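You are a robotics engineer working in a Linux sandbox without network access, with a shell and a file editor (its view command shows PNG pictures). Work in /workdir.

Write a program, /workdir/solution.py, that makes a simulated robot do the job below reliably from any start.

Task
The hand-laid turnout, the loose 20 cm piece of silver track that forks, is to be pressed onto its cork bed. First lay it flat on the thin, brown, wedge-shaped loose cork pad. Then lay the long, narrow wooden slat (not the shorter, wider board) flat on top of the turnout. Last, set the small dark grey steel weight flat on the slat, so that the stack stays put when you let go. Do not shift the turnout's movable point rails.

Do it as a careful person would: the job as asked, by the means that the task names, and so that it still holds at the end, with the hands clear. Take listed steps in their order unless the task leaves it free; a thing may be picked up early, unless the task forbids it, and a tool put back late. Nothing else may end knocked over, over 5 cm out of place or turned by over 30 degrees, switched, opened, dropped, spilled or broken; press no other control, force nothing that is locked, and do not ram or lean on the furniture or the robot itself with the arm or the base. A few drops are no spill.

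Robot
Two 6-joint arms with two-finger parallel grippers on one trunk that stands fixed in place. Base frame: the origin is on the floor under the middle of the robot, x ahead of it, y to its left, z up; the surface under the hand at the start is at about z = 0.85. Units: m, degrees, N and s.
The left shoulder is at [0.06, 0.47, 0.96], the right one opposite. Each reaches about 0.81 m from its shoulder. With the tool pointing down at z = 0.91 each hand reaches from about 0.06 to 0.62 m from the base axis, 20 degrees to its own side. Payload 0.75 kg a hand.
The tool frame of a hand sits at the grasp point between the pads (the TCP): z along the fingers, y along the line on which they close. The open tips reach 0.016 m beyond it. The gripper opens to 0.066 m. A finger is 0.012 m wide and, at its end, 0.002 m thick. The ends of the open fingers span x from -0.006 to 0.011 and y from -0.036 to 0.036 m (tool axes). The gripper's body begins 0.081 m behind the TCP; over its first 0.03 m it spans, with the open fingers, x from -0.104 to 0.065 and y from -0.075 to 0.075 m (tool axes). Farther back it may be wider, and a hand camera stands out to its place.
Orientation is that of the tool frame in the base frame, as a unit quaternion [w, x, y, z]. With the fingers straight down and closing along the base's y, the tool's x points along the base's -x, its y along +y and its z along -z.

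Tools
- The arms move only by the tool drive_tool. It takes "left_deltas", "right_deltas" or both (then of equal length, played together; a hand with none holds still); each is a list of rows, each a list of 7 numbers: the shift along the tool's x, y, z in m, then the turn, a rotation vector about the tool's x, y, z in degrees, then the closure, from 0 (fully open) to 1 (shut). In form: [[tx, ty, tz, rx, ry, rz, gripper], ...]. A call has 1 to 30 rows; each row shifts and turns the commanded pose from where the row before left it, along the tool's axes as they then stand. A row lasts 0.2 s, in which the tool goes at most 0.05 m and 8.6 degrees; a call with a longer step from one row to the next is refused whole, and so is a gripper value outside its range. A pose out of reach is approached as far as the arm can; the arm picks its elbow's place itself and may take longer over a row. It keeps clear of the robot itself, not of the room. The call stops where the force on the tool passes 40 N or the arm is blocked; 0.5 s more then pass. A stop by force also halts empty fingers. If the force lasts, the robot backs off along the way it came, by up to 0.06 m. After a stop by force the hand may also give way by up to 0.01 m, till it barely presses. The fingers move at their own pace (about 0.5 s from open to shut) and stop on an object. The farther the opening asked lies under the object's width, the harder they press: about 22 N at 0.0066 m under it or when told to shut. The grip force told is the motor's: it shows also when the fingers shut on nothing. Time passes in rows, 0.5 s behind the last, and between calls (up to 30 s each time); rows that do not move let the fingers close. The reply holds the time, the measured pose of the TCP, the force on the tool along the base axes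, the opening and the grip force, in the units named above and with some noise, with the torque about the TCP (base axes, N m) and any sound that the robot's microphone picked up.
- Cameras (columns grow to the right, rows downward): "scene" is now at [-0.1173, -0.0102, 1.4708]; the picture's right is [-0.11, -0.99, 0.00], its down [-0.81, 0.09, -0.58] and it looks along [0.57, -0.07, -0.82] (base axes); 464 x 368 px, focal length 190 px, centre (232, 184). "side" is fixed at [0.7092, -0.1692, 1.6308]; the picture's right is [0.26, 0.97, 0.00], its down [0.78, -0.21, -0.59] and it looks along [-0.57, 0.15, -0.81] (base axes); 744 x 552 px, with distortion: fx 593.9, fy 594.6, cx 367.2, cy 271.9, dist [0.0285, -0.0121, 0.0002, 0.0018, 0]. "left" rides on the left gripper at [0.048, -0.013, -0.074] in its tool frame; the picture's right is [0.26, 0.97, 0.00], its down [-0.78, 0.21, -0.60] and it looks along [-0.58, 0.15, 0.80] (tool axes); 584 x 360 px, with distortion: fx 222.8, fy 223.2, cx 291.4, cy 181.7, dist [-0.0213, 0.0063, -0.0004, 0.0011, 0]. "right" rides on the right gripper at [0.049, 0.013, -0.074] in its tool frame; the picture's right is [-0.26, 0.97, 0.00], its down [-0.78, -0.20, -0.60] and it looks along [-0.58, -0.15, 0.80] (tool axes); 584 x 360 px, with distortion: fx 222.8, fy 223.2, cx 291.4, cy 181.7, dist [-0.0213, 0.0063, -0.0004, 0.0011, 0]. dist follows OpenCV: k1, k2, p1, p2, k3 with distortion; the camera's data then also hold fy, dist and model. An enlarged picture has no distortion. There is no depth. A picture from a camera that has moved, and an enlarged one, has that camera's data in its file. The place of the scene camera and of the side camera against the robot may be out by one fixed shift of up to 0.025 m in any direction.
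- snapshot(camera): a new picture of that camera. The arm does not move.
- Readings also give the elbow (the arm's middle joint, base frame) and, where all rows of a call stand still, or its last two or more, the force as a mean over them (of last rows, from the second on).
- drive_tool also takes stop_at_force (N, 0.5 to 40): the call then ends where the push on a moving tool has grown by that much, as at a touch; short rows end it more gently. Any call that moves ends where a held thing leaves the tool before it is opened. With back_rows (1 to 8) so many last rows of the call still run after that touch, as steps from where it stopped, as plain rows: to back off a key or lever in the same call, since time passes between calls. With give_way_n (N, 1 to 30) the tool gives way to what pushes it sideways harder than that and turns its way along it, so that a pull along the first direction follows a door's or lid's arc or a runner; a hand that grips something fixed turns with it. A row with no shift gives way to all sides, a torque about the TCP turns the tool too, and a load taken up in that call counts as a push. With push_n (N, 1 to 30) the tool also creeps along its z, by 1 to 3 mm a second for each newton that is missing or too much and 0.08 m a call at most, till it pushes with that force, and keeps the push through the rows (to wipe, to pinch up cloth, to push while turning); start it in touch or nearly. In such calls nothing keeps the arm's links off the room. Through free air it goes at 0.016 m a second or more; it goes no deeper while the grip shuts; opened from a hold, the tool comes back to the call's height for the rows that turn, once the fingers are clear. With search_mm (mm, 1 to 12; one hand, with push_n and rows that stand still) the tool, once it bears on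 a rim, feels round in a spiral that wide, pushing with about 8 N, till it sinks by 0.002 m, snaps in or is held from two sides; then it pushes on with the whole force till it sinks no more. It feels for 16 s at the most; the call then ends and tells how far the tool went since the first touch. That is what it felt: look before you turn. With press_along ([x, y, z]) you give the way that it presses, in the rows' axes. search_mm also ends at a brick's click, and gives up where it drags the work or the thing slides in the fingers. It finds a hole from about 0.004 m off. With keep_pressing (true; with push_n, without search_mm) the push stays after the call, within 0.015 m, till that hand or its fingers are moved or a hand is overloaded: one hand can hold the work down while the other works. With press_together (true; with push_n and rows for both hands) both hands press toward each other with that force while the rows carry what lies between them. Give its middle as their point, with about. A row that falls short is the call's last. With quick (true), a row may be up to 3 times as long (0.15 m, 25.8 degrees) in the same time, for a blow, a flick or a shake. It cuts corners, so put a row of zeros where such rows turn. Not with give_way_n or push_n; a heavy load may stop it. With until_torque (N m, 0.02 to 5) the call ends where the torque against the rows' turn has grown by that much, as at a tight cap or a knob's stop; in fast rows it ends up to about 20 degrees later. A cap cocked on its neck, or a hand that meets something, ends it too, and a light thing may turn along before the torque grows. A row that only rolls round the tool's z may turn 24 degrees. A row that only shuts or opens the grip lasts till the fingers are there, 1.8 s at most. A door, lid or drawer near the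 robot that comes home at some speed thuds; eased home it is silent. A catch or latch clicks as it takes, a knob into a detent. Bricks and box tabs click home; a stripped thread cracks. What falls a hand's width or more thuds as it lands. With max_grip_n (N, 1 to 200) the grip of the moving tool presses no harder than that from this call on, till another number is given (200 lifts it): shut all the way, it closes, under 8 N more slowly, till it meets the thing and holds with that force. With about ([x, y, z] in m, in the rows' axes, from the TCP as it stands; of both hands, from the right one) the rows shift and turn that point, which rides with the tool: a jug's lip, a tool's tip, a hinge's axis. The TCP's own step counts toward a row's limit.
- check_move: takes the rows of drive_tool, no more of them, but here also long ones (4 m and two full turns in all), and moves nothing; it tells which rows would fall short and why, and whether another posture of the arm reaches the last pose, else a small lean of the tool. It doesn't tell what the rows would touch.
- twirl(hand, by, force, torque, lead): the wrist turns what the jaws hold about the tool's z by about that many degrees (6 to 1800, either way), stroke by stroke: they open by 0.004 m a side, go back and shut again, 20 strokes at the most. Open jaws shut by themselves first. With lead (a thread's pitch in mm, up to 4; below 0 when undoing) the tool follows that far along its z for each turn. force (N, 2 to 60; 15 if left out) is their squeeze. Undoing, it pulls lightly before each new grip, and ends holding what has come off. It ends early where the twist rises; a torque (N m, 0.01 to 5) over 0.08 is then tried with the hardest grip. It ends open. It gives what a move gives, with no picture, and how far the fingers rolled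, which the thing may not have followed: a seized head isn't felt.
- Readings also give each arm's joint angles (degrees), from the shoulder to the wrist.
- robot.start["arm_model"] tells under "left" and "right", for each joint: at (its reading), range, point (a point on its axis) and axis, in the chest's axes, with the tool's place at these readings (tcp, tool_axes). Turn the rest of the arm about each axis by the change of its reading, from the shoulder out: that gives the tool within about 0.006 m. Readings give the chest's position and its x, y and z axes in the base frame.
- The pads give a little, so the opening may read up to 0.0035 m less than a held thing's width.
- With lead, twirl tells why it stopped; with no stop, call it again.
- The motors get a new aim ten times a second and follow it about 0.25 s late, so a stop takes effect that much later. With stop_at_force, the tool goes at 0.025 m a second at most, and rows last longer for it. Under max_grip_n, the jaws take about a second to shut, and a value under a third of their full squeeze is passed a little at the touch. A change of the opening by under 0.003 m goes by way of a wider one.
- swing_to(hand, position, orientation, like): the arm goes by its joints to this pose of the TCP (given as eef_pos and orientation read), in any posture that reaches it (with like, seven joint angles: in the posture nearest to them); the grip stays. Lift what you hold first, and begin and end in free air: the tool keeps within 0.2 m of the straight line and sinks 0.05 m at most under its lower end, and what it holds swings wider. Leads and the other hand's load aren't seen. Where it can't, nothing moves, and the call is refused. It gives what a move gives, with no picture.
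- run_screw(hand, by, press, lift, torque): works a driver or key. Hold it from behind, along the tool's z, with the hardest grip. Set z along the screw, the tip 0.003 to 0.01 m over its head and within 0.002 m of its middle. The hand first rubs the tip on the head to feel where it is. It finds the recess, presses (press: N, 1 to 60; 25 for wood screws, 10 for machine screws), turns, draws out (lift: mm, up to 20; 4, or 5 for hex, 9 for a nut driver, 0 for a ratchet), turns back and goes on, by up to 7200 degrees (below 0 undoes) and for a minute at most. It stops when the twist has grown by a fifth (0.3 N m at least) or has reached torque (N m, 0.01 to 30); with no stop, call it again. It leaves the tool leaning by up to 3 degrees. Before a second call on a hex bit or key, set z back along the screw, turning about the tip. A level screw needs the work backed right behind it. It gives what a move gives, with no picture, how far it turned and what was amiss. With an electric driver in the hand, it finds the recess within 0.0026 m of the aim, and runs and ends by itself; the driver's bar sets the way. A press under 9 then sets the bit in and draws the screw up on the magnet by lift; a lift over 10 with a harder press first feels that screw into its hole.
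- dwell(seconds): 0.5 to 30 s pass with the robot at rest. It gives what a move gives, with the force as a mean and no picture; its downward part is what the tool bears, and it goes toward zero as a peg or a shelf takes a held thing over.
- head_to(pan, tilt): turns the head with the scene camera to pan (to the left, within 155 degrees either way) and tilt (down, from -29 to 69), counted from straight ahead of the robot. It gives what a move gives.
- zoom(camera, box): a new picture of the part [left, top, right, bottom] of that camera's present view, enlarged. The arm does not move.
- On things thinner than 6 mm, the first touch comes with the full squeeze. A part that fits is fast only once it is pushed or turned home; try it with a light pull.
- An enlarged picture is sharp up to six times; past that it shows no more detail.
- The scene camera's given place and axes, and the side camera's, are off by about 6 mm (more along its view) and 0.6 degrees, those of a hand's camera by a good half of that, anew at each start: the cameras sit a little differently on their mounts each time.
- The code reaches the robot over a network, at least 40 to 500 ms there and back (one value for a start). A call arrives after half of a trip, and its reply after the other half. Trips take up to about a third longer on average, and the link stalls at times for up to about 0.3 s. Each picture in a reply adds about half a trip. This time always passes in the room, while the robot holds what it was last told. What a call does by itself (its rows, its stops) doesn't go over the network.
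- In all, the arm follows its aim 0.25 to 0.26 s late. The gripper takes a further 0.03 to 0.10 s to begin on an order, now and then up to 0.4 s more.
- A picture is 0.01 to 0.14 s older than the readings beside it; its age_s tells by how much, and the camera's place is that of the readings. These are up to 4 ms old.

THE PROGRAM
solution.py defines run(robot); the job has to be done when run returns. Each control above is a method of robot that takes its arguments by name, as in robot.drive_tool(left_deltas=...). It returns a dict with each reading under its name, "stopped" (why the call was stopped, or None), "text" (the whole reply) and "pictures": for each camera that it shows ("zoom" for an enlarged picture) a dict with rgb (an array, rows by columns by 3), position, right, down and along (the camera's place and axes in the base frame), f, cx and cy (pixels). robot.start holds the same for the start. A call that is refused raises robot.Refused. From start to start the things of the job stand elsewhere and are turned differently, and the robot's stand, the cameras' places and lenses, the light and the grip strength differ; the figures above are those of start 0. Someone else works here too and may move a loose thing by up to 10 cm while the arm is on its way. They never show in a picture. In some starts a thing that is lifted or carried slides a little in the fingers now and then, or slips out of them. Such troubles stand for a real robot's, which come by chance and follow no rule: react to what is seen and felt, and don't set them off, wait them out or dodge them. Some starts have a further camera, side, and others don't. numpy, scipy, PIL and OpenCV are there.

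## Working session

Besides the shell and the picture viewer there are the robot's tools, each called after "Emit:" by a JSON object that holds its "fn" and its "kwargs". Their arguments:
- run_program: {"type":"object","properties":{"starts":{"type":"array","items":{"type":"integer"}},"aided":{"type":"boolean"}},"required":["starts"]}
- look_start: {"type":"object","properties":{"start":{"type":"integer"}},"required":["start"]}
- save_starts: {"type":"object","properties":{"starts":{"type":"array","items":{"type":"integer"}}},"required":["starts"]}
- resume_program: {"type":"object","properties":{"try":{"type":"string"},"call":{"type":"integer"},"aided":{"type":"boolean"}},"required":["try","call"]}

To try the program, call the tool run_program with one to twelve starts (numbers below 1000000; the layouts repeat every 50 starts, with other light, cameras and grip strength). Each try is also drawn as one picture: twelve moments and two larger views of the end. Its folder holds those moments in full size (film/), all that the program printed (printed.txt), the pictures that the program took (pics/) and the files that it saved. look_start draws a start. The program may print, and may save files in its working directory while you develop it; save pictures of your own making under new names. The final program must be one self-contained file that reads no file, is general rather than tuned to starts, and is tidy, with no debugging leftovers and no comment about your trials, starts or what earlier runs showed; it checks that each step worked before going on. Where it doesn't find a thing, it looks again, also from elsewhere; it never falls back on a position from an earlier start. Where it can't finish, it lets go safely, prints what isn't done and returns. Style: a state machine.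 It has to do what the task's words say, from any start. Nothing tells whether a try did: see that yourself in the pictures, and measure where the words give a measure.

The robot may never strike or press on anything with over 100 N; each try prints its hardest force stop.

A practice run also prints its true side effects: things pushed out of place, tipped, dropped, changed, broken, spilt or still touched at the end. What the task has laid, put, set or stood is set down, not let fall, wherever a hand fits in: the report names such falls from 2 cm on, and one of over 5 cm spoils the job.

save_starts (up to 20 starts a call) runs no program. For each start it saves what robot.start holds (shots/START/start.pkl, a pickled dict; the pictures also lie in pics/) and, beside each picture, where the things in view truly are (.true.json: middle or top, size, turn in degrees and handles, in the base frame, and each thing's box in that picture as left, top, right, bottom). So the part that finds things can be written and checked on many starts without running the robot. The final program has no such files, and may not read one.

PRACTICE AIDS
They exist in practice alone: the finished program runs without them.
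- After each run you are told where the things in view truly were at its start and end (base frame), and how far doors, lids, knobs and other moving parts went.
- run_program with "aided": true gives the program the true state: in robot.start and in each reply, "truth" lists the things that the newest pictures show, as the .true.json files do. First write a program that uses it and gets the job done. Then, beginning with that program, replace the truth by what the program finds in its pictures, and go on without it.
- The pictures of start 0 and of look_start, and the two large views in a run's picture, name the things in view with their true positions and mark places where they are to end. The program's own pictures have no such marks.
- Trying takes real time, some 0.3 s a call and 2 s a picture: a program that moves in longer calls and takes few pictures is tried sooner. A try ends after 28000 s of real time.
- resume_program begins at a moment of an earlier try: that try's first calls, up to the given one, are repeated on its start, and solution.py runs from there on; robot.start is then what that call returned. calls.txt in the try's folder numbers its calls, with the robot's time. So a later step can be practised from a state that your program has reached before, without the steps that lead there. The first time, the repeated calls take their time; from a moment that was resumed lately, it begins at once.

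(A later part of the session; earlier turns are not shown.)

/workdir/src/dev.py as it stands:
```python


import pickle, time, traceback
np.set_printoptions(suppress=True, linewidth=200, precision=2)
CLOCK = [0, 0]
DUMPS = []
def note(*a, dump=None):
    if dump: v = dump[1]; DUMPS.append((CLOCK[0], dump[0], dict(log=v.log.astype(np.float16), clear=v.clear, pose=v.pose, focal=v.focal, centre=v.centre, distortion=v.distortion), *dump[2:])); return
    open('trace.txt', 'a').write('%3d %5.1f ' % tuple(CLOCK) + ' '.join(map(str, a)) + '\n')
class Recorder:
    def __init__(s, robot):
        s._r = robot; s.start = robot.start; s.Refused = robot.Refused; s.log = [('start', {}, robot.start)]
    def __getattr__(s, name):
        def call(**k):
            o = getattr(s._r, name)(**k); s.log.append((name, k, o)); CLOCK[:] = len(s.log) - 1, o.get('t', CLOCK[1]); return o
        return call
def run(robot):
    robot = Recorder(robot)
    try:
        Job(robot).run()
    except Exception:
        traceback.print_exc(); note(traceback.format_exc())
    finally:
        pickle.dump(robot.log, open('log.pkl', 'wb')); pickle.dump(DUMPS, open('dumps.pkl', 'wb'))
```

```bash
cd /workdir; ls; wc -l src/*; cat build.sh; cat src/a_base.py
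```

```text
__pycache__
base0.py
build.sh
jl.pkl
jl.py
kin0.py
lab.py
pic.py
pics
runs
shots
solution.py
src
src_v1
start0
survey.py
t1.py
t10.py
t11.py
t12.py
t13.py
t14.py
t15.py
t16.py
t17.py
t18.py
t19.py
t2.py
t20.py
t21.py
t22.py
t3.py
t4.py
t5.py
t6.py
t7.py
t8.py
t9.py
tr.py
v
vis0.py
  307 src/a_base.py
  135 src/a_shapes.py
  283 src/b_arm.py
  346 src/c_job.py
   24 src/dev.py
   41 src/x_collect.py
   39 src/x_grasp.py
   21 src/x_ident.py
 1196 total
cd /workdir/src; cat a_base.py a_shapes.py b_arm.py c_job.py dev.py > ../solution.py; python3 -m py_compile ../solution.py
import copy

import cv2
import numpy as np
from scipy.optimize import least_squares
from scipy.spatial.transform import Rotation

BENCH_Z = 0.85
TIP = np.array([0.003, 0, 0.0165])     # the middle between the fingertips, from the TCP
HAND_LENGTH = 0.2                      # from the wrist to the TCP
FULL_OPENING = 0.066


# ---------------------------------------------------------------- poses (4 x 4 matrices)

def pose(position=(0, 0, 0), rotation=np.eye(3)):
    matrix = np.eye(4)
    matrix[:3, :3], matrix[:3, 3] = rotation, position
    return matrix


def turn(vector):
    """Rotation matrix of a rotation vector in degrees."""
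    return cv2.Rodrigues(np.radians(np.array(vector, float)))[0]


def turn_vector(rotation):
    return Rotation.from_matrix(rotation).as_rotvec(degrees=True)


def level_pose(x, y, z, yaw):
    return pose((x, y, z), turn((0, 0, yaw)))


def yaw_of(matrix):
    return np.degrees(np.arctan2(matrix[1, 0], matrix[0, 0]))


def wrap(angle, period=360):
    return (angle + period / 2) % period - period / 2


def raised(matrix, height):
    return pose((0, 0, height)) @ matrix


def carry(matrix, points):
    return np.asarray(points, float) @ matrix[:3, :3].T + matrix[:3, 3]


def inverse(matrix):
    return np.linalg.inv(matrix)


def gap(a, b):
    """Shift (m) and turn (degrees) that lead from pose a to pose b."""
    return b[:3, 3] - a[:3, 3], turn_vector(b[:3, :3] @ a[:3, :3].T)


def between(a, b, share):
    shift, spin = gap(a, b)
    return pose(a[:3, 3] + share * shift, turn(share * spin) @ a[:3, :3])


FINGERS_DOWN = pose(rotation=np.diag([-1.0, 1.0, -1.0]))


# ---------------------------------------------------------------- pictures

def blur(image, sigma):
    return cv2.GaussianBlur(image, (0, 0), sigma)


def masked_blur(image, mask, sigma):
    mask = mask.astype(np.float32)
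    return blur(image * mask, sigma) / (blur(mask, sigma) + 1e-4)


def disc(radius):
    return cv2.getStructuringElement(cv2.MORPH_ELLIPSE, (2 * radius + 1, 2 * radius + 1))


def shrink(mask, radius):
    return cv2.erode(mask.astype(np.uint8), disc(radius)) > 0


def grow(mask, radius):
    return cv2.dilate(mask.astype(np.uint8), disc(radius)) > 0


LATTICE = np.stack(np.meshgrid(*[np.linspace(-1, 1, 11)] * 3), -1).reshape(-1, 3)


def plane_points(frame, xs, ys):
    """A grid in the xy plane of a frame: rows run along x, columns along y."""
    x, y = np.meshgrid(xs, ys, indexing="ij")
    return carry(frame, np.stack([x, y, np.zeros_like(x)], -1))


class View:
    """A picture, as logarithms of its colours, with the camera that took it."""

    def __init__(self, picture):
        self.log = np.log(np.asarray(picture["rgb"], np.float32) + 4)
        axes = np.array([picture["right"], picture["down"], picture["along"]], float).T
        self.pose = pose(picture["position"], Rotation.from_matrix(axes).as_matrix())
        self.focal = np.array([picture["f"], picture.get("fy", picture["f"])], float)
        self.centre = np.array([picture["cx"], picture["cy"]], float) - 0.5
        self.distortion = np.array(picture.get("dist", np.zeros(5)), float)
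        self.clear = np.ones(self.log.shape[:2], bool)

    @property
    def eye(self):
        return self.pose[:3, 3]

    def project(self, points):
        local = carry(inverse(self.pose), points)
        depth = np.maximum(local[..., 2], 1e-3)
        x, y = local[..., 0] / depth, local[..., 1] / depth
        k1, k2, p1, p2, k3 = self.distortion
        r = np.minimum(x * x + y * y, 4)
        gain = 1 + r * (k1 + r * (k2 + r * k3))
        bent = [x * gain + 2 * p1 * x * y + p2 * (r + 2 * x * x),
                y * gain + 2 * p2 * x * y + p1 * (r + 2 * y * y)]
        return np.stack(bent, -1) * self.focal + self.centre

    def covered_by(self, points):
        """The pixels that a convex body with these corners hides."""
        hull = cv2.convexHull(np.round(self.project(points)).astype(np.int32))
        return cv2.fillConvexPoly(np.zeros(self.clear.shape, np.uint8), hull, 1) > 0

    def without(self, points):
        """The same view with a convex body left out."""
        view = copy.copy(self)
        view.clear = self.clear & ~self.covered_by(points)
        return view

    def hide_fingers(self):
        """Leaves out the large dark parts that reach in from the picture's lower edge."""
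        light = blur(self.log.mean(2), 1)
        dark = grow(shrink(light < np.percentile(light, 90) - 1.05, 3), 3)
        labels = cv2.connectedComponents(dark.astype(np.uint8))[1]
        self.clear = ~grow(dark & np.isin(labels, labels[-1]), 2)

    def fit_fingers(self, opening):
        """Moves a hand's camera, placed in the hand's frame, to where the fingers' outline fits; returns how well."""
        edges = []
        for side in (1, -1):
            flare = 0.083 if side * self.eye[1] > 0 else 0.21
            outline = np.array([[(-1.3 - 30 * flare, 0, -14), (-1.3 - 3 * flare, 0, 13)], [(0.4, 0, 16), (5.6, 0, 16)],
                                [(9.5, 2, 13), (13.3, 8, -4)]])
            edges += list(((outline / 1000 + (0, opening / 2, 0)) * (1, side, 1))[:, ::side])
        rim = np.array([np.linspace(*edge, 7) for edge in edges])
        along = np.diff(self.project(np.array(edges)), axis=1)
        outward = along[..., ::-1] * (1, -1) / np.linalg.norm(along, axis=2, keepdims=True)
        for span, sigma in ((0.011, 3), (0.003, 1.5), (0.0008, 1.2)):
            light = blur(np.exp(self.log).mean(2), sigma)
            steps = np.stack([cv2.Sobel(light, -1, 1, 0), cv2.Sobel(light, -1, 0, 1)], -1)
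            strongest = cv2.dilate(np.linalg.norm(steps, axis=2), disc(int(2 * sigma)))
            steps /= np.hypot(strongest, 3 / sigma * cv2.erode(light, disc(int(3 * sigma))))[..., None]
            pixels = self.project(rim.reshape(-1, 3) - span * LATTICE[:, None]).astype(np.float32)
            found = cv2.remap(steps, pixels, None, cv2.INTER_LINEAR).reshape(-1, *rim.shape[:2], 2)
            support = (found * outward).sum(3).mean((1, 2))
            self.pose = pose(span * LATTICE[support.argmax()]) @ self.pose
        return support.max()

    def sample(self, points, image, mask):
        """The image at a grid of points in space, and which of them lie inside the mask."""
        pixels = self.project(points).astype(np.float32)
        values = cv2.remap(image, pixels, None, cv2.INTER_LINEAR, borderMode=cv2.BORDER_REPLICATE)
        return values, cv2.remap(mask.astype(np.float32), pixels, None, cv2.INTER_LINEAR) > 0.99


def bare_wood(log, valid):
    """Pixels that have the colour of the bench top and lie on no sharp edge."""
    log = blur(log, 0.8)
    light, warmth = log.mean(2), log[..., 0] - log[..., 2]
    top = np.percentile(light[valid], 85)
    usual = np.median(warmth[valid & (light > top - 0.3)])
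    slope = np.hypot(cv2.Sobel(light, -1, 1, 0), cv2.Sobel(light, -1, 0, 1)) / 8
    wood = valid & (light > top - 0.7) & (warmth > usual - 0.22) & (warmth < usual + 0.3)
    return shrink(wood & (slope < 0.05), 2)


def grain(grey, mask, sigma):
    """The wood's fine pattern, freed from lighting and contrast."""
    detail = (masked_blur(grey, mask, sigma) - masked_blur(grey, mask, 3 * sigma)) * mask
    return detail / (np.sqrt(masked_blur(detail * detail, mask, 6 * sigma)) + 0.003)


def pose_jacobian(rays, slope_x, slope_y):
    """How a picture laid onto the bench changes as its camera shifts and turns."""
    shift = np.stack([slope_x, slope_y, -(slope_x * rays[:, 0] + slope_y * rays[:, 1]) / rays[:, 2]], 1)
    return np.hstack([shift, np.cross(rays, shift)])


class BenchMap(View):
    """The scene camera's views joined into one that looks straight down, a pixel to a millimetre.

    The grain of the bench top in it tells where a hand's camera truly is.
    """

    XS = np.arange(0.12, 0.70, 0.001)
    YS = np.arange(-0.50, 0.52, 0.001)

    def __init__(self, views):
        eye = views[0].eye
        self.points = plane_points(pose((0, 0, BENCH_Z)), self.XS, self.YS)
        total, weights = 0, 0
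        for view in views:
            colours, seen = view.sample(self.points, view.log, view.clear)
            weight = cv2.distanceTransform(seen.astype(np.uint8), cv2.DIST_L2, 3) ** 2
            total, weights = total + colours * weight[..., None], weights + weight
        super().__init__({"rgb": np.exp(total / (weights[..., None] + 1e-6)) - 4, "position": eye,
                          "right": (0, 1, 0), "down": (1, 0, 0), "along": (0, 0, -1),
                          "f": 1000 * (eye[2] - BENCH_Z), "cx": 1000 * (eye[1] - self.YS[0]) + 0.5,
                          "cy": 1000 * (eye[0] - self.XS[0]) + 0.5})
        self.clear = weights > 0
        self.wood = bare_wood(self.log, self.clear)
        self.grey = self.log.mean(2)
        self.colour = np.median(self.log[self.wood], 0)
        bright = shrink(blur(self.grey, 1.5) > self.colour.mean() - 0.3, 5)
        _, labels, stats, _ = cv2.connectedComponentsWithStats(bright.astype(np.uint8))
        largest = cv2.findNonZero((labels == 1 + stats[1:, cv2.CC_STAT_AREA].argmax()).astype(np.uint8))
        self.clear &= grow(cv2.fillConvexPoly(np.zeros(labels.shape, np.uint8), cv2.convexHull(largest), 1), 5)
        self.wood &= self.clear

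    def _window(self, view, cell):
        """Points, grey values and wood mask of the map under a camera, in cells of `cell` mm."""
        height = view.eye[2] - BENCH_Z
        middle = view.eye - 0.6 * height * view.pose[:3, 2] / view.pose[2, 2]
        reach = min(0.3, 1.7 * height)
        spans = []
        for axis, centre in zip((self.XS, self.YS), middle):
            first, last = np.searchsorted(axis, (centre - reach, centre + reach))
            spans.append(slice(first, last - (last - first) % cell))
        parts = [layer[tuple(spans)].astype(np.float32) for layer in (self.points, self.grey, self.wood)]
        points, grey, wood = [cv2.resize(part, None, fx=1 / cell, fy=1 / cell, interpolation=cv2.INTER_AREA)
                              for part in parts]
        return points, grey, wood > 0.99

    @staticmethod
    def _lay(view, grey, wood, points):
        """A hand's picture laid onto the bench, without the parts that are too far off to be sharp."""
        values, valid = view.sample(points, grey, wood)
        rays = points - view.eye
        footprint = np.linalg.norm(rays, axis=2) * (rays @ view.pose[:3, 2]) / -rays[..., 2] / view.focal[0]
        return values, valid & (footprint < 0.004)

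    def _search(self, view, grey, wood):
        """Moves the view to where its grain fits best, within 6 cm and 6 degrees."""
        cell, margin = 3, 20
        points, map_grey, map_wood = self._window(view, cell)
        pattern = np.pad(grain(map_grey, map_wood, 1.5), margin)
        start, best = view.pose, (-1, view.pose)
        for yaw in (-6, -3, 0, 3, 6):
            view.pose = pose(start[:3, 3], turn((0, 0, yaw)) @ start[:3, :3])
            values, valid = self._lay(view, blur(grey, 1), wood, points)
            patch = grain(values, valid, 1.5)
            energy = cv2.matchTemplate(pattern ** 2, valid.astype(np.float32), cv2.TM_CCORR)
            score = cv2.matchTemplate(pattern, patch, cv2.TM_CCORR) / np.sqrt((energy + 10) * ((patch ** 2).sum() + 10))
            row, column = np.unravel_index(score.argmax(), score.shape)
            if score.max() > best[0]:
                best = score.max(), pose(np.array([row - margin, column - margin, 0]) * cell / 1000) @ view.pose
        view.pose = best[1]

    def register(self, view, search=False):
        """Corrects the view's pose by the grain.

        Returns the normal equations of the last step, or None if the grain does not match. Their
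        unknowns are the camera's shift and turn and the tilt of the camera that made the map.
        """
        grey, wood = view.log.mean(2), bare_wood(view.log, view.clear)
        if search:
            self._search(view, grey, wood)
        for cell, sigma in ((3, 1.3), (2, 1.0), (1, 1.1)):
            points, map_grey, map_wood = self._window(view, cell)
            smooth = blur(grey, max(0.3, 0.27e-3 * cell * view.focal[0] / (view.eye[2] - BENCH_Z)))
            for _ in range(8):
                values, valid = self._lay(view, smooth, wood, points)
                valid &= map_wood
                used = shrink(valid, 1)
                if used.sum() * cell ** 2 < 2000:
                    return None
                seen, known = grain(values, valid, sigma), grain(map_grey, valid, sigma)
                slopes = [cv2.Sobel(seen + known, -1, dx, 1 - dx)[used] / (0.016 * cell) for dx in (0, 1)]
                jacobian = np.hstack([pose_jacobian(points[used] - view.eye, *slopes),
                                      -pose_jacobian(points[used] - self.eye, *slopes)[:, 3:5]])
                weighted = jacobian / (0.1 + masked_blur((seen - known) ** 2, valid, 4)[used, None])
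                matrix, vector = weighted.T @ jacobian, weighted.T @ (seen - known)[used]
                step = 1.5 * np.linalg.solve(matrix[:6, :6], vector[:6])
                if np.abs(step[:3]).max() > 0.02:
                    return None
                view.pose = pose(view.eye + step[:3], turn(np.degrees(step[3:])) @ view.pose[:3, :3])
                if np.abs(step[:3]).max() < 5e-5 * cell and np.abs(step[3:]).max() < 3e-4 * cell:
                    break
        return (matrix, vector) if np.corrcoef(seen[used], known[used])[0, 1] > 0.45 else None


def camera_tilt(equations):
    """The turn of the map's camera that makes the map agree best with several registered views."""
    matrix, vector = np.eye(2) / np.radians(0.2) ** 2, np.zeros(2)
    for full, right in equations:
        coupling = full[6:, :6] @ np.linalg.inv(full[:6, :6])
        matrix += full[6:, 6:] - coupling @ full[:6, 6:]
        vector += right[6:] - coupling @ right[:6]
    return np.append(np.degrees(np.linalg.solve(matrix, vector)), 0)
```

```bash
cd /workdir; cat src/a_shapes.py
```

```text
# ---------------------------------------------------------------- the things of the job

# Mixes of red, green and blue that are higher on a thing than on the bench around it.
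WOODEN = (0.4, 0.4, -1.1)              # yellower and a little darker
TRACK = (-0.5, -0.5, 0.55)             # darker and bluer
STEEL = (-0.5, -0.5, 1.0)              # bluer


def edge_field(view, mix, frame, xs, ys, sigma):
    """Which way a mix of the colours falls off in a plane, as arrows of length 0 to 1, and where that is seen."""
    cell = xs[1] - xs[0]
    shade = view.log @ np.float32(mix)
    pixels = cell * view.focal[0] / np.linalg.norm(view.eye - frame[:3, 3])
    values, seen = view.sample(plane_points(frame, xs, ys), blur(shade, max(0.3, 0.4 * pixels)), view.clear)
    values = masked_blur(values, seen, sigma / cell)
    steps = np.stack([cv2.Sobel(values, -1, 0, 1), cv2.Sobel(values, -1, 1, 0)], -1) * -0.31 * sigma / cell
    seen = shrink(seen, int(sigma / cell) + 1)
    steps *= seen[..., None]
    strongest = cv2.dilate(np.linalg.norm(steps, axis=2), disc(int(1.5 * sigma / cell)))
    return (steps / np.hypot(strongest, 0.07)[..., None]).astype(np.float32), seen


class Shape:
    """A flat thing with one straight side, given by its widths (to the left) at stations along it, in mm.

    Its frame lies in the middle of its underside, with x toward the wider end.
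    """

    def __init__(self, name, stations, widths, height, mix, light, grips=(0,), overhang=0):
        def midway(station, half):
            """The frame midway between the sides over a stretch of them, and the width there."""
            near, middle, far = np.interp((station - half, station, station + half), stations, widths)
            return level_pose(station / 1000, middle / 2000, 0, np.degrees((far - near) / 4 / half)), abs(middle) / 1000

        self.name, self.height, self.mix, self.light = name, height / 1000, mix, light
        self.length = (stations[-1] - stations[0] + 2 * overhang) / 1000
        self.period = 180 if widths[0] == widths[-1] else 360
        frame, self.width = midway(0, stations[-1])
        self.holds = [(inverse(frame) @ hold, width) for hold, width in (midway(station, 5) for station in grips)]
        corners = [(stations[0], 0, 0), (stations[-1], 0, 0)] + [(x, y, 0) for x, y in zip(stations, widths)][::-1]
        self.corners = carry(inverse(frame), np.array(corners) / 1000)
        self.rim, self.normals = [], []
        for first, second in zip(self.corners, np.roll(self.corners, -1, 0)):
            length = np.linalg.norm(second - first)
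            count = int(length / 0.003)
            self.rim += [first + (second - first) * (k + 1) / (count + 1) for k in range(count)]
            self.normals += [np.cross(second - first, (0, 0, np.sign(widths[0]))) / length] * count
        self.rim, self.normals = np.array(self.rim), np.array(self.normals)

    def _outline(self, view, place):
        """The rim as the camera sees it in the plane of the top; only wood shows its side faces."""
        eye = carry(inverse(place), view.eye)
        facing = ((eye - self.rim) * self.normals).sum(1) > 0
        share = facing * (self.mix is WOODEN) * self.height / eye[2]
        return self.rim + (eye - self.rim) * share[:, None] * (1, 1, 0) + 0.0004 * self.normals * (self.mix is WOODEN)

    def fit(self, view, place, reach=0.006, scale=1):
        """The best place near the given one, how well the rim shows there, and how much of it is in view."""
        cell, sigma = 0.0005, 0.0012
        xs, ys = [np.arange(-half, half, cell) for half in np.abs(self.corners).max(0)[:2] + 2 * reach + 0.012]
        field, seen = edge_field(view, self.mix, place @ pose((0, 0, self.height)), xs, ys, sigma)
        field = np.dstack([field, seen.astype(np.float32)])
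        rim = scale * self._outline(view, place) @ (1, 1j, 0)
        outward = self.normals @ (1, 1j, 0)
        steps = LATTICE * (1, 1, 2 / self.length)
        best = np.zeros(3)
        for span in (reach, reach / 4, reach / 16):
            tries = best + span * steps
            spin = np.exp(1j * tries[:, 2:])
            spots = (rim * spin + tries[:, :1] + 1j * tries[:, 1:2] - xs[0] - 1j * ys[0]) / cell
            found = cv2.remap(field, spots.imag.astype(np.float32), spots.real.astype(np.float32), cv2.INTER_LINEAR)
            support = ((found[..., 0] + 1j * found[..., 1]) * np.conj(outward * spin)).real.mean(1)
            index = (support - 0.01 * np.square(tries * (1, 1, self.length / 2) / reach).sum(1)).argmax()
            best = tries[index]
        share = found[index, :, 2].mean()
        return place @ level_pose(*best[:2], 0, np.degrees(best[2])), support[index] / max(share, 0.2), share

    def candidates(self, bench, count=5):
        """The likeliest places on the bench, whichever way the thing is turned."""
        cell = 0.0025
        xs, ys = np.arange(0.14, 0.68, cell), np.arange(-0.46, 0.48, cell)
        frame = pose((0, 0, BENCH_Z + (0 if self.mix is WOODEN else self.height)))
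        field, _ = edge_field(bench, self.mix, frame, xs, ys, cell)
        if self.mix is WOODEN:
            light, _ = bench.sample(plane_points(frame, xs, ys), blur(bench.grey, 1.5), bench.clear)
            field[grow(shrink(light < bench.colour.mean() - 0.6, 2), 4)] = 0
        margin = int(self.length / 2 / cell) + 4
        across, along = np.pad(field, ((margin, margin), (margin, margin), (0, 0))).transpose(2, 0, 1).copy()
        best, yaws = np.zeros((2, len(xs), len(ys)), np.float32)
        for yaw in np.arange(0, self.period, 0.7 / self.length):
            spin, score = turn((0, 0, yaw))[:2].T, np.zeros_like(best)
            for point, normal in zip(self.rim[::2] @ spin / cell, self.normals[::2] @ spin):
                row, column = np.round(point).astype(int) + margin
                window = np.s_[row:row + len(xs), column:column + len(ys)]
                score += cv2.addWeighted(across[window], normal[0], along[window], normal[1], 0)
            yaws[score > best], best = yaw, np.maximum(best, score)
        places = []
        for _ in range(count):
            row, column = np.unravel_index(best.argmax(), best.shape)
            places += [level_pose(xs[row], ys[column], BENCH_Z, yaws[row, column] + flip)
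                       for flip in range(0, self.period, 180)]
            cv2.circle(best, (int(column), int(row)), int(0.03 / cell), 0, -1)
        return places

    def tint(self, view, place):
        """The middle's colour (logarithms)."""
        xs, ys = np.linspace(-0.4, 0.4, 16) * self.length, np.linspace(-0.3, 0.3, 5) * self.width
        colours, _ = view.sample(plane_points(place @ pose((0, 0, self.height)), xs, ys), view.log, view.clear)
        return np.median(colours, (0, 1))

    def footprint(self, place, margin=0.0):
        """The corners of the convex area that the thing covers, with a margin around it."""
        half = np.abs(self.corners[:, 0]).max()
        corners = self.corners * (self.length / 2 / half, 1, 0)
        return carry(place, corners + margin * np.sign(corners))

    def body(self, place, margin):
        footprint = self.footprint(place, margin)
        return np.vstack([footprint, footprint + place[:3, 2] * self.height])


PAD = Shape("cork pad", (-60, 60), (28, 44), 3, WOODEN, light=(-0.6, -0.23))
TURNOUT = Shape("turnout", (-89, -60, -30, 0, 40, 88), (-17.5, -18, -19.5, -23.2, -29.3, -36.5), 3, TRACK,
                light=(-1.0, -0.15), grips=(-37, -47), overhang=13)
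SLAT = Shape("slat", (-84, 84), (32, 32), 4, WOODEN, light=(-0.25, -0.05), grips=(0, -15, 15, -30, 30, -50, 50))
WEIGHT = Shape("weight", (-25, 25), (25, 25), 20, STEEL, light=(-1.0, 0.1))
STACK = (PAD, TURNOUT, SLAT, WEIGHT)


def overlap(first, second):
    """Whether two footprints overlap."""
    hulls = [cv2.convexHull(np.float32(1000 * corners[:, :2])) for corners in (first, second)]
    return cv2.intersectConvexConvex(*hulls)[0] > 1
```

```bash
cd /workdir; cat src/b_arm.py
```

```text
# ---------------------------------------------------------------- arms

class Trouble(Exception):
    """A step did not work out; the job goes on from a fresh look at the bench."""


class Chain:
    """The kinematics of one arm, in its six moving joints (degrees)."""

    JOINTS = [0, 1, 3, 4, 5, 6]

    def __init__(self, model, chest):
        self.rest = np.array(model["at"])[self.JOINTS]
        self.limits = np.array(model["range"])[self.JOINTS]
        self.points = carry(chest, model["point"])[self.JOINTS]
        axes = np.array(model["axis"])[self.JOINTS] @ chest[:3, :3].T
        self.axes = axes / np.linalg.norm(axes, axis=1)[:, None]
        self.tool = chest @ pose(model["tcp"], Rotation.from_matrix(np.array(model["tool_axes"]).T).as_matrix())

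    def _links(self, joints):
        links = [np.eye(4)]
        for axis, point, angle in zip(self.axes, self.points, joints - self.rest):
            rotation = turn(axis * angle)
            links.append(links[-1] @ pose(point - rotation @ point, rotation))
        return links

    def forward(self, joints):
        return self._links(joints)[-1] @ self.tool

    def solve(self, target, joints):
        """The joints nearest to the given ones that reach the target, or come as near as they can."""
        joints = np.array(joints, float)
        for _ in range(30):
            links = self._links(joints)
            tool = links[-1] @ self.tool
            shift, spin = gap(tool, target)
            if np.abs(shift).max() < 1e-5 and np.abs(spin).max() < 2e-3:
                break
            axes = np.array([link[:3, :3] @ axis for link, axis in zip(links, self.axes)])
            levers = tool[:3, 3] - [carry(link, point) for link, point in zip(links, self.points)]
            jacobian = np.vstack([np.cross(axes, levers).T, axes.T])
            error = np.append(np.degrees(shift), spin)
            step = np.linalg.solve(jacobian.T @ jacobian + 1e-6 * np.eye(6), jacobian.T @ error)
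            joints += step * min(1, 25 / np.abs(step).max())
            joints[2] = max(joints[2], 19)
        return joints


class Arm:
    """One arm, steered by where its hand truly is on the bench map.

    Each picture of the hand's camera refines the model of the joints' offsets. Friction holds
    each joint back by a lag that depends on the way it turns; the commands lead by that lag.
    """

    MODEL_SPREAD = np.array([2.0] * 6 + [0.001] * 3 + [0.3] * 3 + [0.015, 0.015, 0.003] + [0.3, 0.3, 0.6])
    LAG = np.array([[-0.15, 0.28, -0.03, -0.1, -0.3, -0.15],       # of a joint that turns up
                    [0.15, 2.45, 0.85, 0.1, 0.22, 0.15]])          # of one that turns down
    DEAD_BAND = np.array([0.08, 0.25, 0.15, 0.2, 0.2, 0.3])        # no joint is reversed for less

    def __init__(self, robot, side):
        start = robot.start
        self.robot, self.side = robot, side
        self.chain = Chain(start["arm_model"][side],
                           pose(start["chest position"], np.array(start["chest axes"]).T))
        self.shoulder = self.chain.points[1]
        self.lag, self.drift, self.way = self.LAG, np.zeros((2, 6)), np.zeros(6)
        self.asked_opening = FULL_OPENING
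        self.sightings = []
        self.model, self.nudge = np.zeros(18), np.eye(4)
        self._read(start)
        self.aim = self.joints.copy()
        view = View(start["pictures"][side])
        view.pose = inverse(self.reading) @ view.pose
        note('fingers', side, view.fit_fingers(self.opening))
        self.mount = view.pose

    def _read(self, reply):
        w, x, y, z = reply[self.side + "_orientation"]
        self.reading = pose(reply[self.side + "_eef_pos"], Rotation.from_quat([x, y, z, w]).as_matrix())
        self.joints = self.chain.solve(self.reading, np.array(reply[self.side + "_joint angles"])[Chain.JOINTS])
        self.opening = reply[self.side + "_gripper_width"]
        self.grip_force = reply[self.side + "_grasp_force"]

    # ---- where the hand is

    @staticmethod
    def _frames(model):
        """The map's pose against the robot and the camera's against its drawn place."""
        middle = np.array([0.35, 0, BENCH_Z])
        rotation = turn(model[15:18])
        return pose(middle + model[12:15] - rotation @ middle, rotation), pose(model[6:9], turn(model[9:12]))

    def _predict(self, model, joints):
        outer, inner = self._frames(model)
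        return outer @ self.chain.forward(joints + model[:6]) @ inner

    @property
    def hand(self):
        return self.nudge @ self._predict(self.model, self.joints)

    def joints_for(self, hand, near):
        outer, inner = self._frames(self.model)
        target = inverse(self.nudge @ outer) @ hand @ inverse(inner)
        return self.chain.solve(target, near + self.model[:6]) - self.model[:6]

    def learn(self, view, joints):
        """Takes in a registered picture of the hand's camera, made at these joints."""
        hand = view.pose @ inverse(self.mount)
        self.sightings = [sighting for sighting in self.sightings[-11:]
                          if np.abs(sighting[0] - joints).max() > 3] + [(joints, hand)]

        def misfit(scaled):
            gaps = [gap(self._predict(scaled * self.MODEL_SPREAD, at), seen) for at, seen in self.sightings]
            return np.concatenate([scaled] + [np.append(shift / 0.0005, spin / 0.12) for shift, spin in gaps])

        self.model = least_squares(misfit, self.model / self.MODEL_SPREAD, max_nfev=4).x * self.MODEL_SPREAD
        self.nudge = hand @ inverse(self._predict(self.model, joints))

    def look(self, bench, held=None):
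        """A picture of the hand's camera with its true pose. `held` are the corners of a load, in the hand's frame."""
        view = View(self.robot.snapshot(camera=self.side)["pictures"][self.side])
        view.hide_fingers()
        for search in (False, True):
            view.pose = self.hand @ self.mount
            backdrop = view if held is None else view.without(carry(self.hand, held))
            if bench.register(backdrop, search):
                note('   look', *[g * k for g, k in zip(gap(self.hand, backdrop.pose @ inverse(self.mount)), (1e3, 1))], search)
                self.learn(backdrop, self.joints)
                break
        else:
            note('   registration failed')
        view.pose = self.hand @ self.mount
        return view

    def bearing(self, places):
        """Direction and distance from the shoulder to places on the map, as complex numbers."""
        return places - self._shoulder() @ (1, 1j, 0)

    def _shoulder(self):
        return carry(self.nudge @ self._frames(self.model)[0], self.shoulder)

    def stretch(self, wrists, height):
        """How far from the shoulder the wrist is at these places (complex) and this height."""
        return np.hypot(np.abs(self.bearing(wrists)), height - self._shoulder()[2])

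    def within_reach(self, hand, limit):
        """The hand's pose, drawn toward the shoulder as far as it takes to keep the stretch within the limit."""
        wrist = carry(hand, (0, 0, -HAND_LENGTH))
        out = self.bearing(wrist @ (1, 1j, 0))
        back = out * min(0, np.sqrt(limit ** 2 - (wrist[2] - self._shoulder()[2]) ** 2) / abs(out) - 1)
        return pose((back.real, back.imag, 0)) @ hand

    # ---- moving

    def _drive(self, aims, **options):
        """Sends one row for each set of commanded joints."""
        rows, last = [], self.chain.forward(self.aim)
        closure = float(np.clip(1 - self.asked_opening / FULL_OPENING, 0, 1))
        for aim in aims:
            goal = self.chain.forward(aim)
            shift, spin = gap(last, goal)
            count = int(max(np.linalg.norm(shift) / 0.048, np.linalg.norm(spin) / 8.4)) + 1
            for step in [between(last, goal, (k + 1) / count) for k in range(count)]:
                delta = inverse(last) @ step
                rows.append([*map(float, delta[:3, 3]), *map(float, turn_vector(delta[:3, :3])), closure])
                last = step
        for first in range(0, len(rows), 30):
            reply = self.robot.drive_tool(**{self.side + "_deltas": rows[first:first + 30]}, **options)
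            self._read(reply)
            if reply["stopped"]:
                self.aim, self.way = self.joints.copy(), np.zeros(6)
                raise Trouble(f"{self.side} arm: {reply['stopped']}")
        self.aim = aims[-1]

    def _load(self, hand):
        """Each joint's lag against its usual one: the shoulder's grows with the reach."""
        return np.array([1, np.linalg.norm((hand[:3, 3] - self.shoulder)[:2]) / 0.5, 1, 1, 1, 1])

    def follow(self, hands, free):
        """Leads the hand through the poses, a row each. In free air it also learns the lags."""
        joints, aim, aims, start = self.joints, self.aim, [], self.hand[:3, 3]
        for hand in hands:
            goal = self.joints_for(hand, joints)
            moving = ((goal - joints) * self.way > 0) | (np.abs(goal - joints) > self.DEAD_BAND)
            self.way = np.where(moving, np.sign(goal - joints), self.way)
            lags = self._load(hand) * self.lag + np.exp(-np.linalg.norm(hand[:3, 3] - start) / 0.02) * self.drift
            aim = np.where(moving, goal - np.where(self.way > 0, *lags), aim)
            joints = np.where(moving, goal, joints)
            aims.append(aim)
        self._drive(aims + aims[-1:])
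        if free:
            extra = np.clip(self.joints - self.aim - self._load(self.hand) * self.lag, -0.6, 0.6)
            extra *= [self.way > 0, self.way < 0]
            self.lag, self.drift = self.lag + 0.12 * extra, 0.7 * extra

    def _twist(self, hand):
        """How far the hand is turned against the line of the arm; the wrist cannot pass half a turn."""
        return wrap(yaw_of(hand @ FINGERS_DOWN) - np.angle(self.bearing(hand[:3, 3] @ (1, 1j, 0)), deg=True))

    def move(self, *goals, step=0.025, free=True):
        """Straight moves from one goal to the next; the wrist turns the way that its joint allows."""
        hands = [self.hand]
        for goal in goals:
            start = hands[-1]
            twist = self._twist(goal) - self._twist(start)
            swing = twist + wrap(yaw_of(goal @ FINGERS_DOWN) - yaw_of(start @ FINGERS_DOWN) - twist)
            unturned = pose(goal[:3, 3], turn((0, 0, -swing)) @ goal[:3, :3])
            shift, lean = gap(start, unturned)
            count = int(max(np.linalg.norm(shift) / step, np.linalg.norm(lean) / 4, abs(swing) / 7)) + 1
            for share in np.arange(1, count + 1) / count:
                hand = between(start, unturned, share)
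                hands.append(pose(hand[:3, 3], turn((0, 0, share * swing)) @ hand[:3, :3]))
        self.follow(hands[1:], free)

    def height_over(self, goal):
        return self.hand[2, 3] - goal[2, 3]

    def settle(self, goal, height):
        """Corrects the hand until it stands over the goal, at the height or a little under it."""
        for _ in range(6):
            shift, spin = gap(self.hand, goal)
            now = self.height_over(goal)
            note('   settle', shift * 1e3, spin)
            if np.hypot(*shift[:2]) < 0.0013 and np.abs(spin).max() < 0.7 and -0.003 < now - height < 0.0015:
                return
            self.move(raised(goal, now - 0.0003 if -0.002 < now - height < 0 else height), step=0.003)
        if np.hypot(*gap(self.hand, goal)[0][:2]) > 0.004:
            raise Trouble(f"the {self.side} hand does not get to its goal")

    def _sink(self, goal, depth):
        """Lowers the hand toward the goal and past it, yielding the height asked for after each small step."""
        height = self.height_over(goal)
        while height > -depth:
            height = min(height, self.height_over(goal)) - np.clip(height / 3, 0.001, 0.004)
            self.move(raised(goal, height), step=0.002, free=height > 0.003)
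            note('   down %.1f' % (height * 1e3), gap(goal, self.hand)[0] * 1e3, gap(goal, self.hand)[1])
            yield height

    def lower(self, goal):
        """Lowers the hand until it is at the goal or no longer follows."""
        for height in self._sink(goal, 0.003):
            if not 0.0007 < self.height_over(goal) < height + 0.003:
                return

    def touch(self, goal, opening):
        """Lowers the hand until the fingertips rub, which shows as force in a short closing stroke."""
        self.asked_opening = opening + 0.0035
        for height in self._sink(goal, 0.008):
            if min(height, self.height_over(goal)) < 0.002:
                self.set_opening(opening)
                note('   rub %.1f %.1f' % (self.grip_force, 1e3 * (self.opening - opening)))
                if self.grip_force > 0.9:
                    return
                self.asked_opening = opening + 0.0035
        raise Trouble(f"the {self.side} hand finds nothing to land on")

    def swing(self, target):
        """A joint move in free air to a pose given as the readings give it."""
        x, y, z, w = Rotation.from_matrix(target[:3, :3]).as_quat()
        like = np.insert(self.chain.solve(target, self.chain.rest), 2, 0)
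        self._read(self.robot.swing_to(hand=self.side, position=[float(v) for v in target[:3, 3]],
                                       orientation=[float(v) for v in (w, x, y, z)],
                                       like=[float(v) for v in like]))
        self.aim, self.way = self.chain.solve(target, self.joints), np.zeros(6)

    def set_opening(self, opening, limit=200):
        self.asked_opening = opening
        self._drive([self.aim], max_grip_n=limit)

    def pinch(self, width):
        """Closes slowly, so as not to jolt the thing, and squeezes once it is there. Tells whether it is."""
        for limit in (7, 7, 11, 16):
            self.set_opening(width - 0.005, limit)
            note('   pinch', limit, '%.1f %.1f' % (self.opening * 1e3, self.grip_force))
            if self.opening < width + 0.001:
                break
        if abs(self.opening - width) < 0.003:
            self.set_opening(0)
            note('   squeeze %.1f %.1f' % (self.opening * 1e3, self.grip_force))
        return abs(self.opening - width) < 0.003
```

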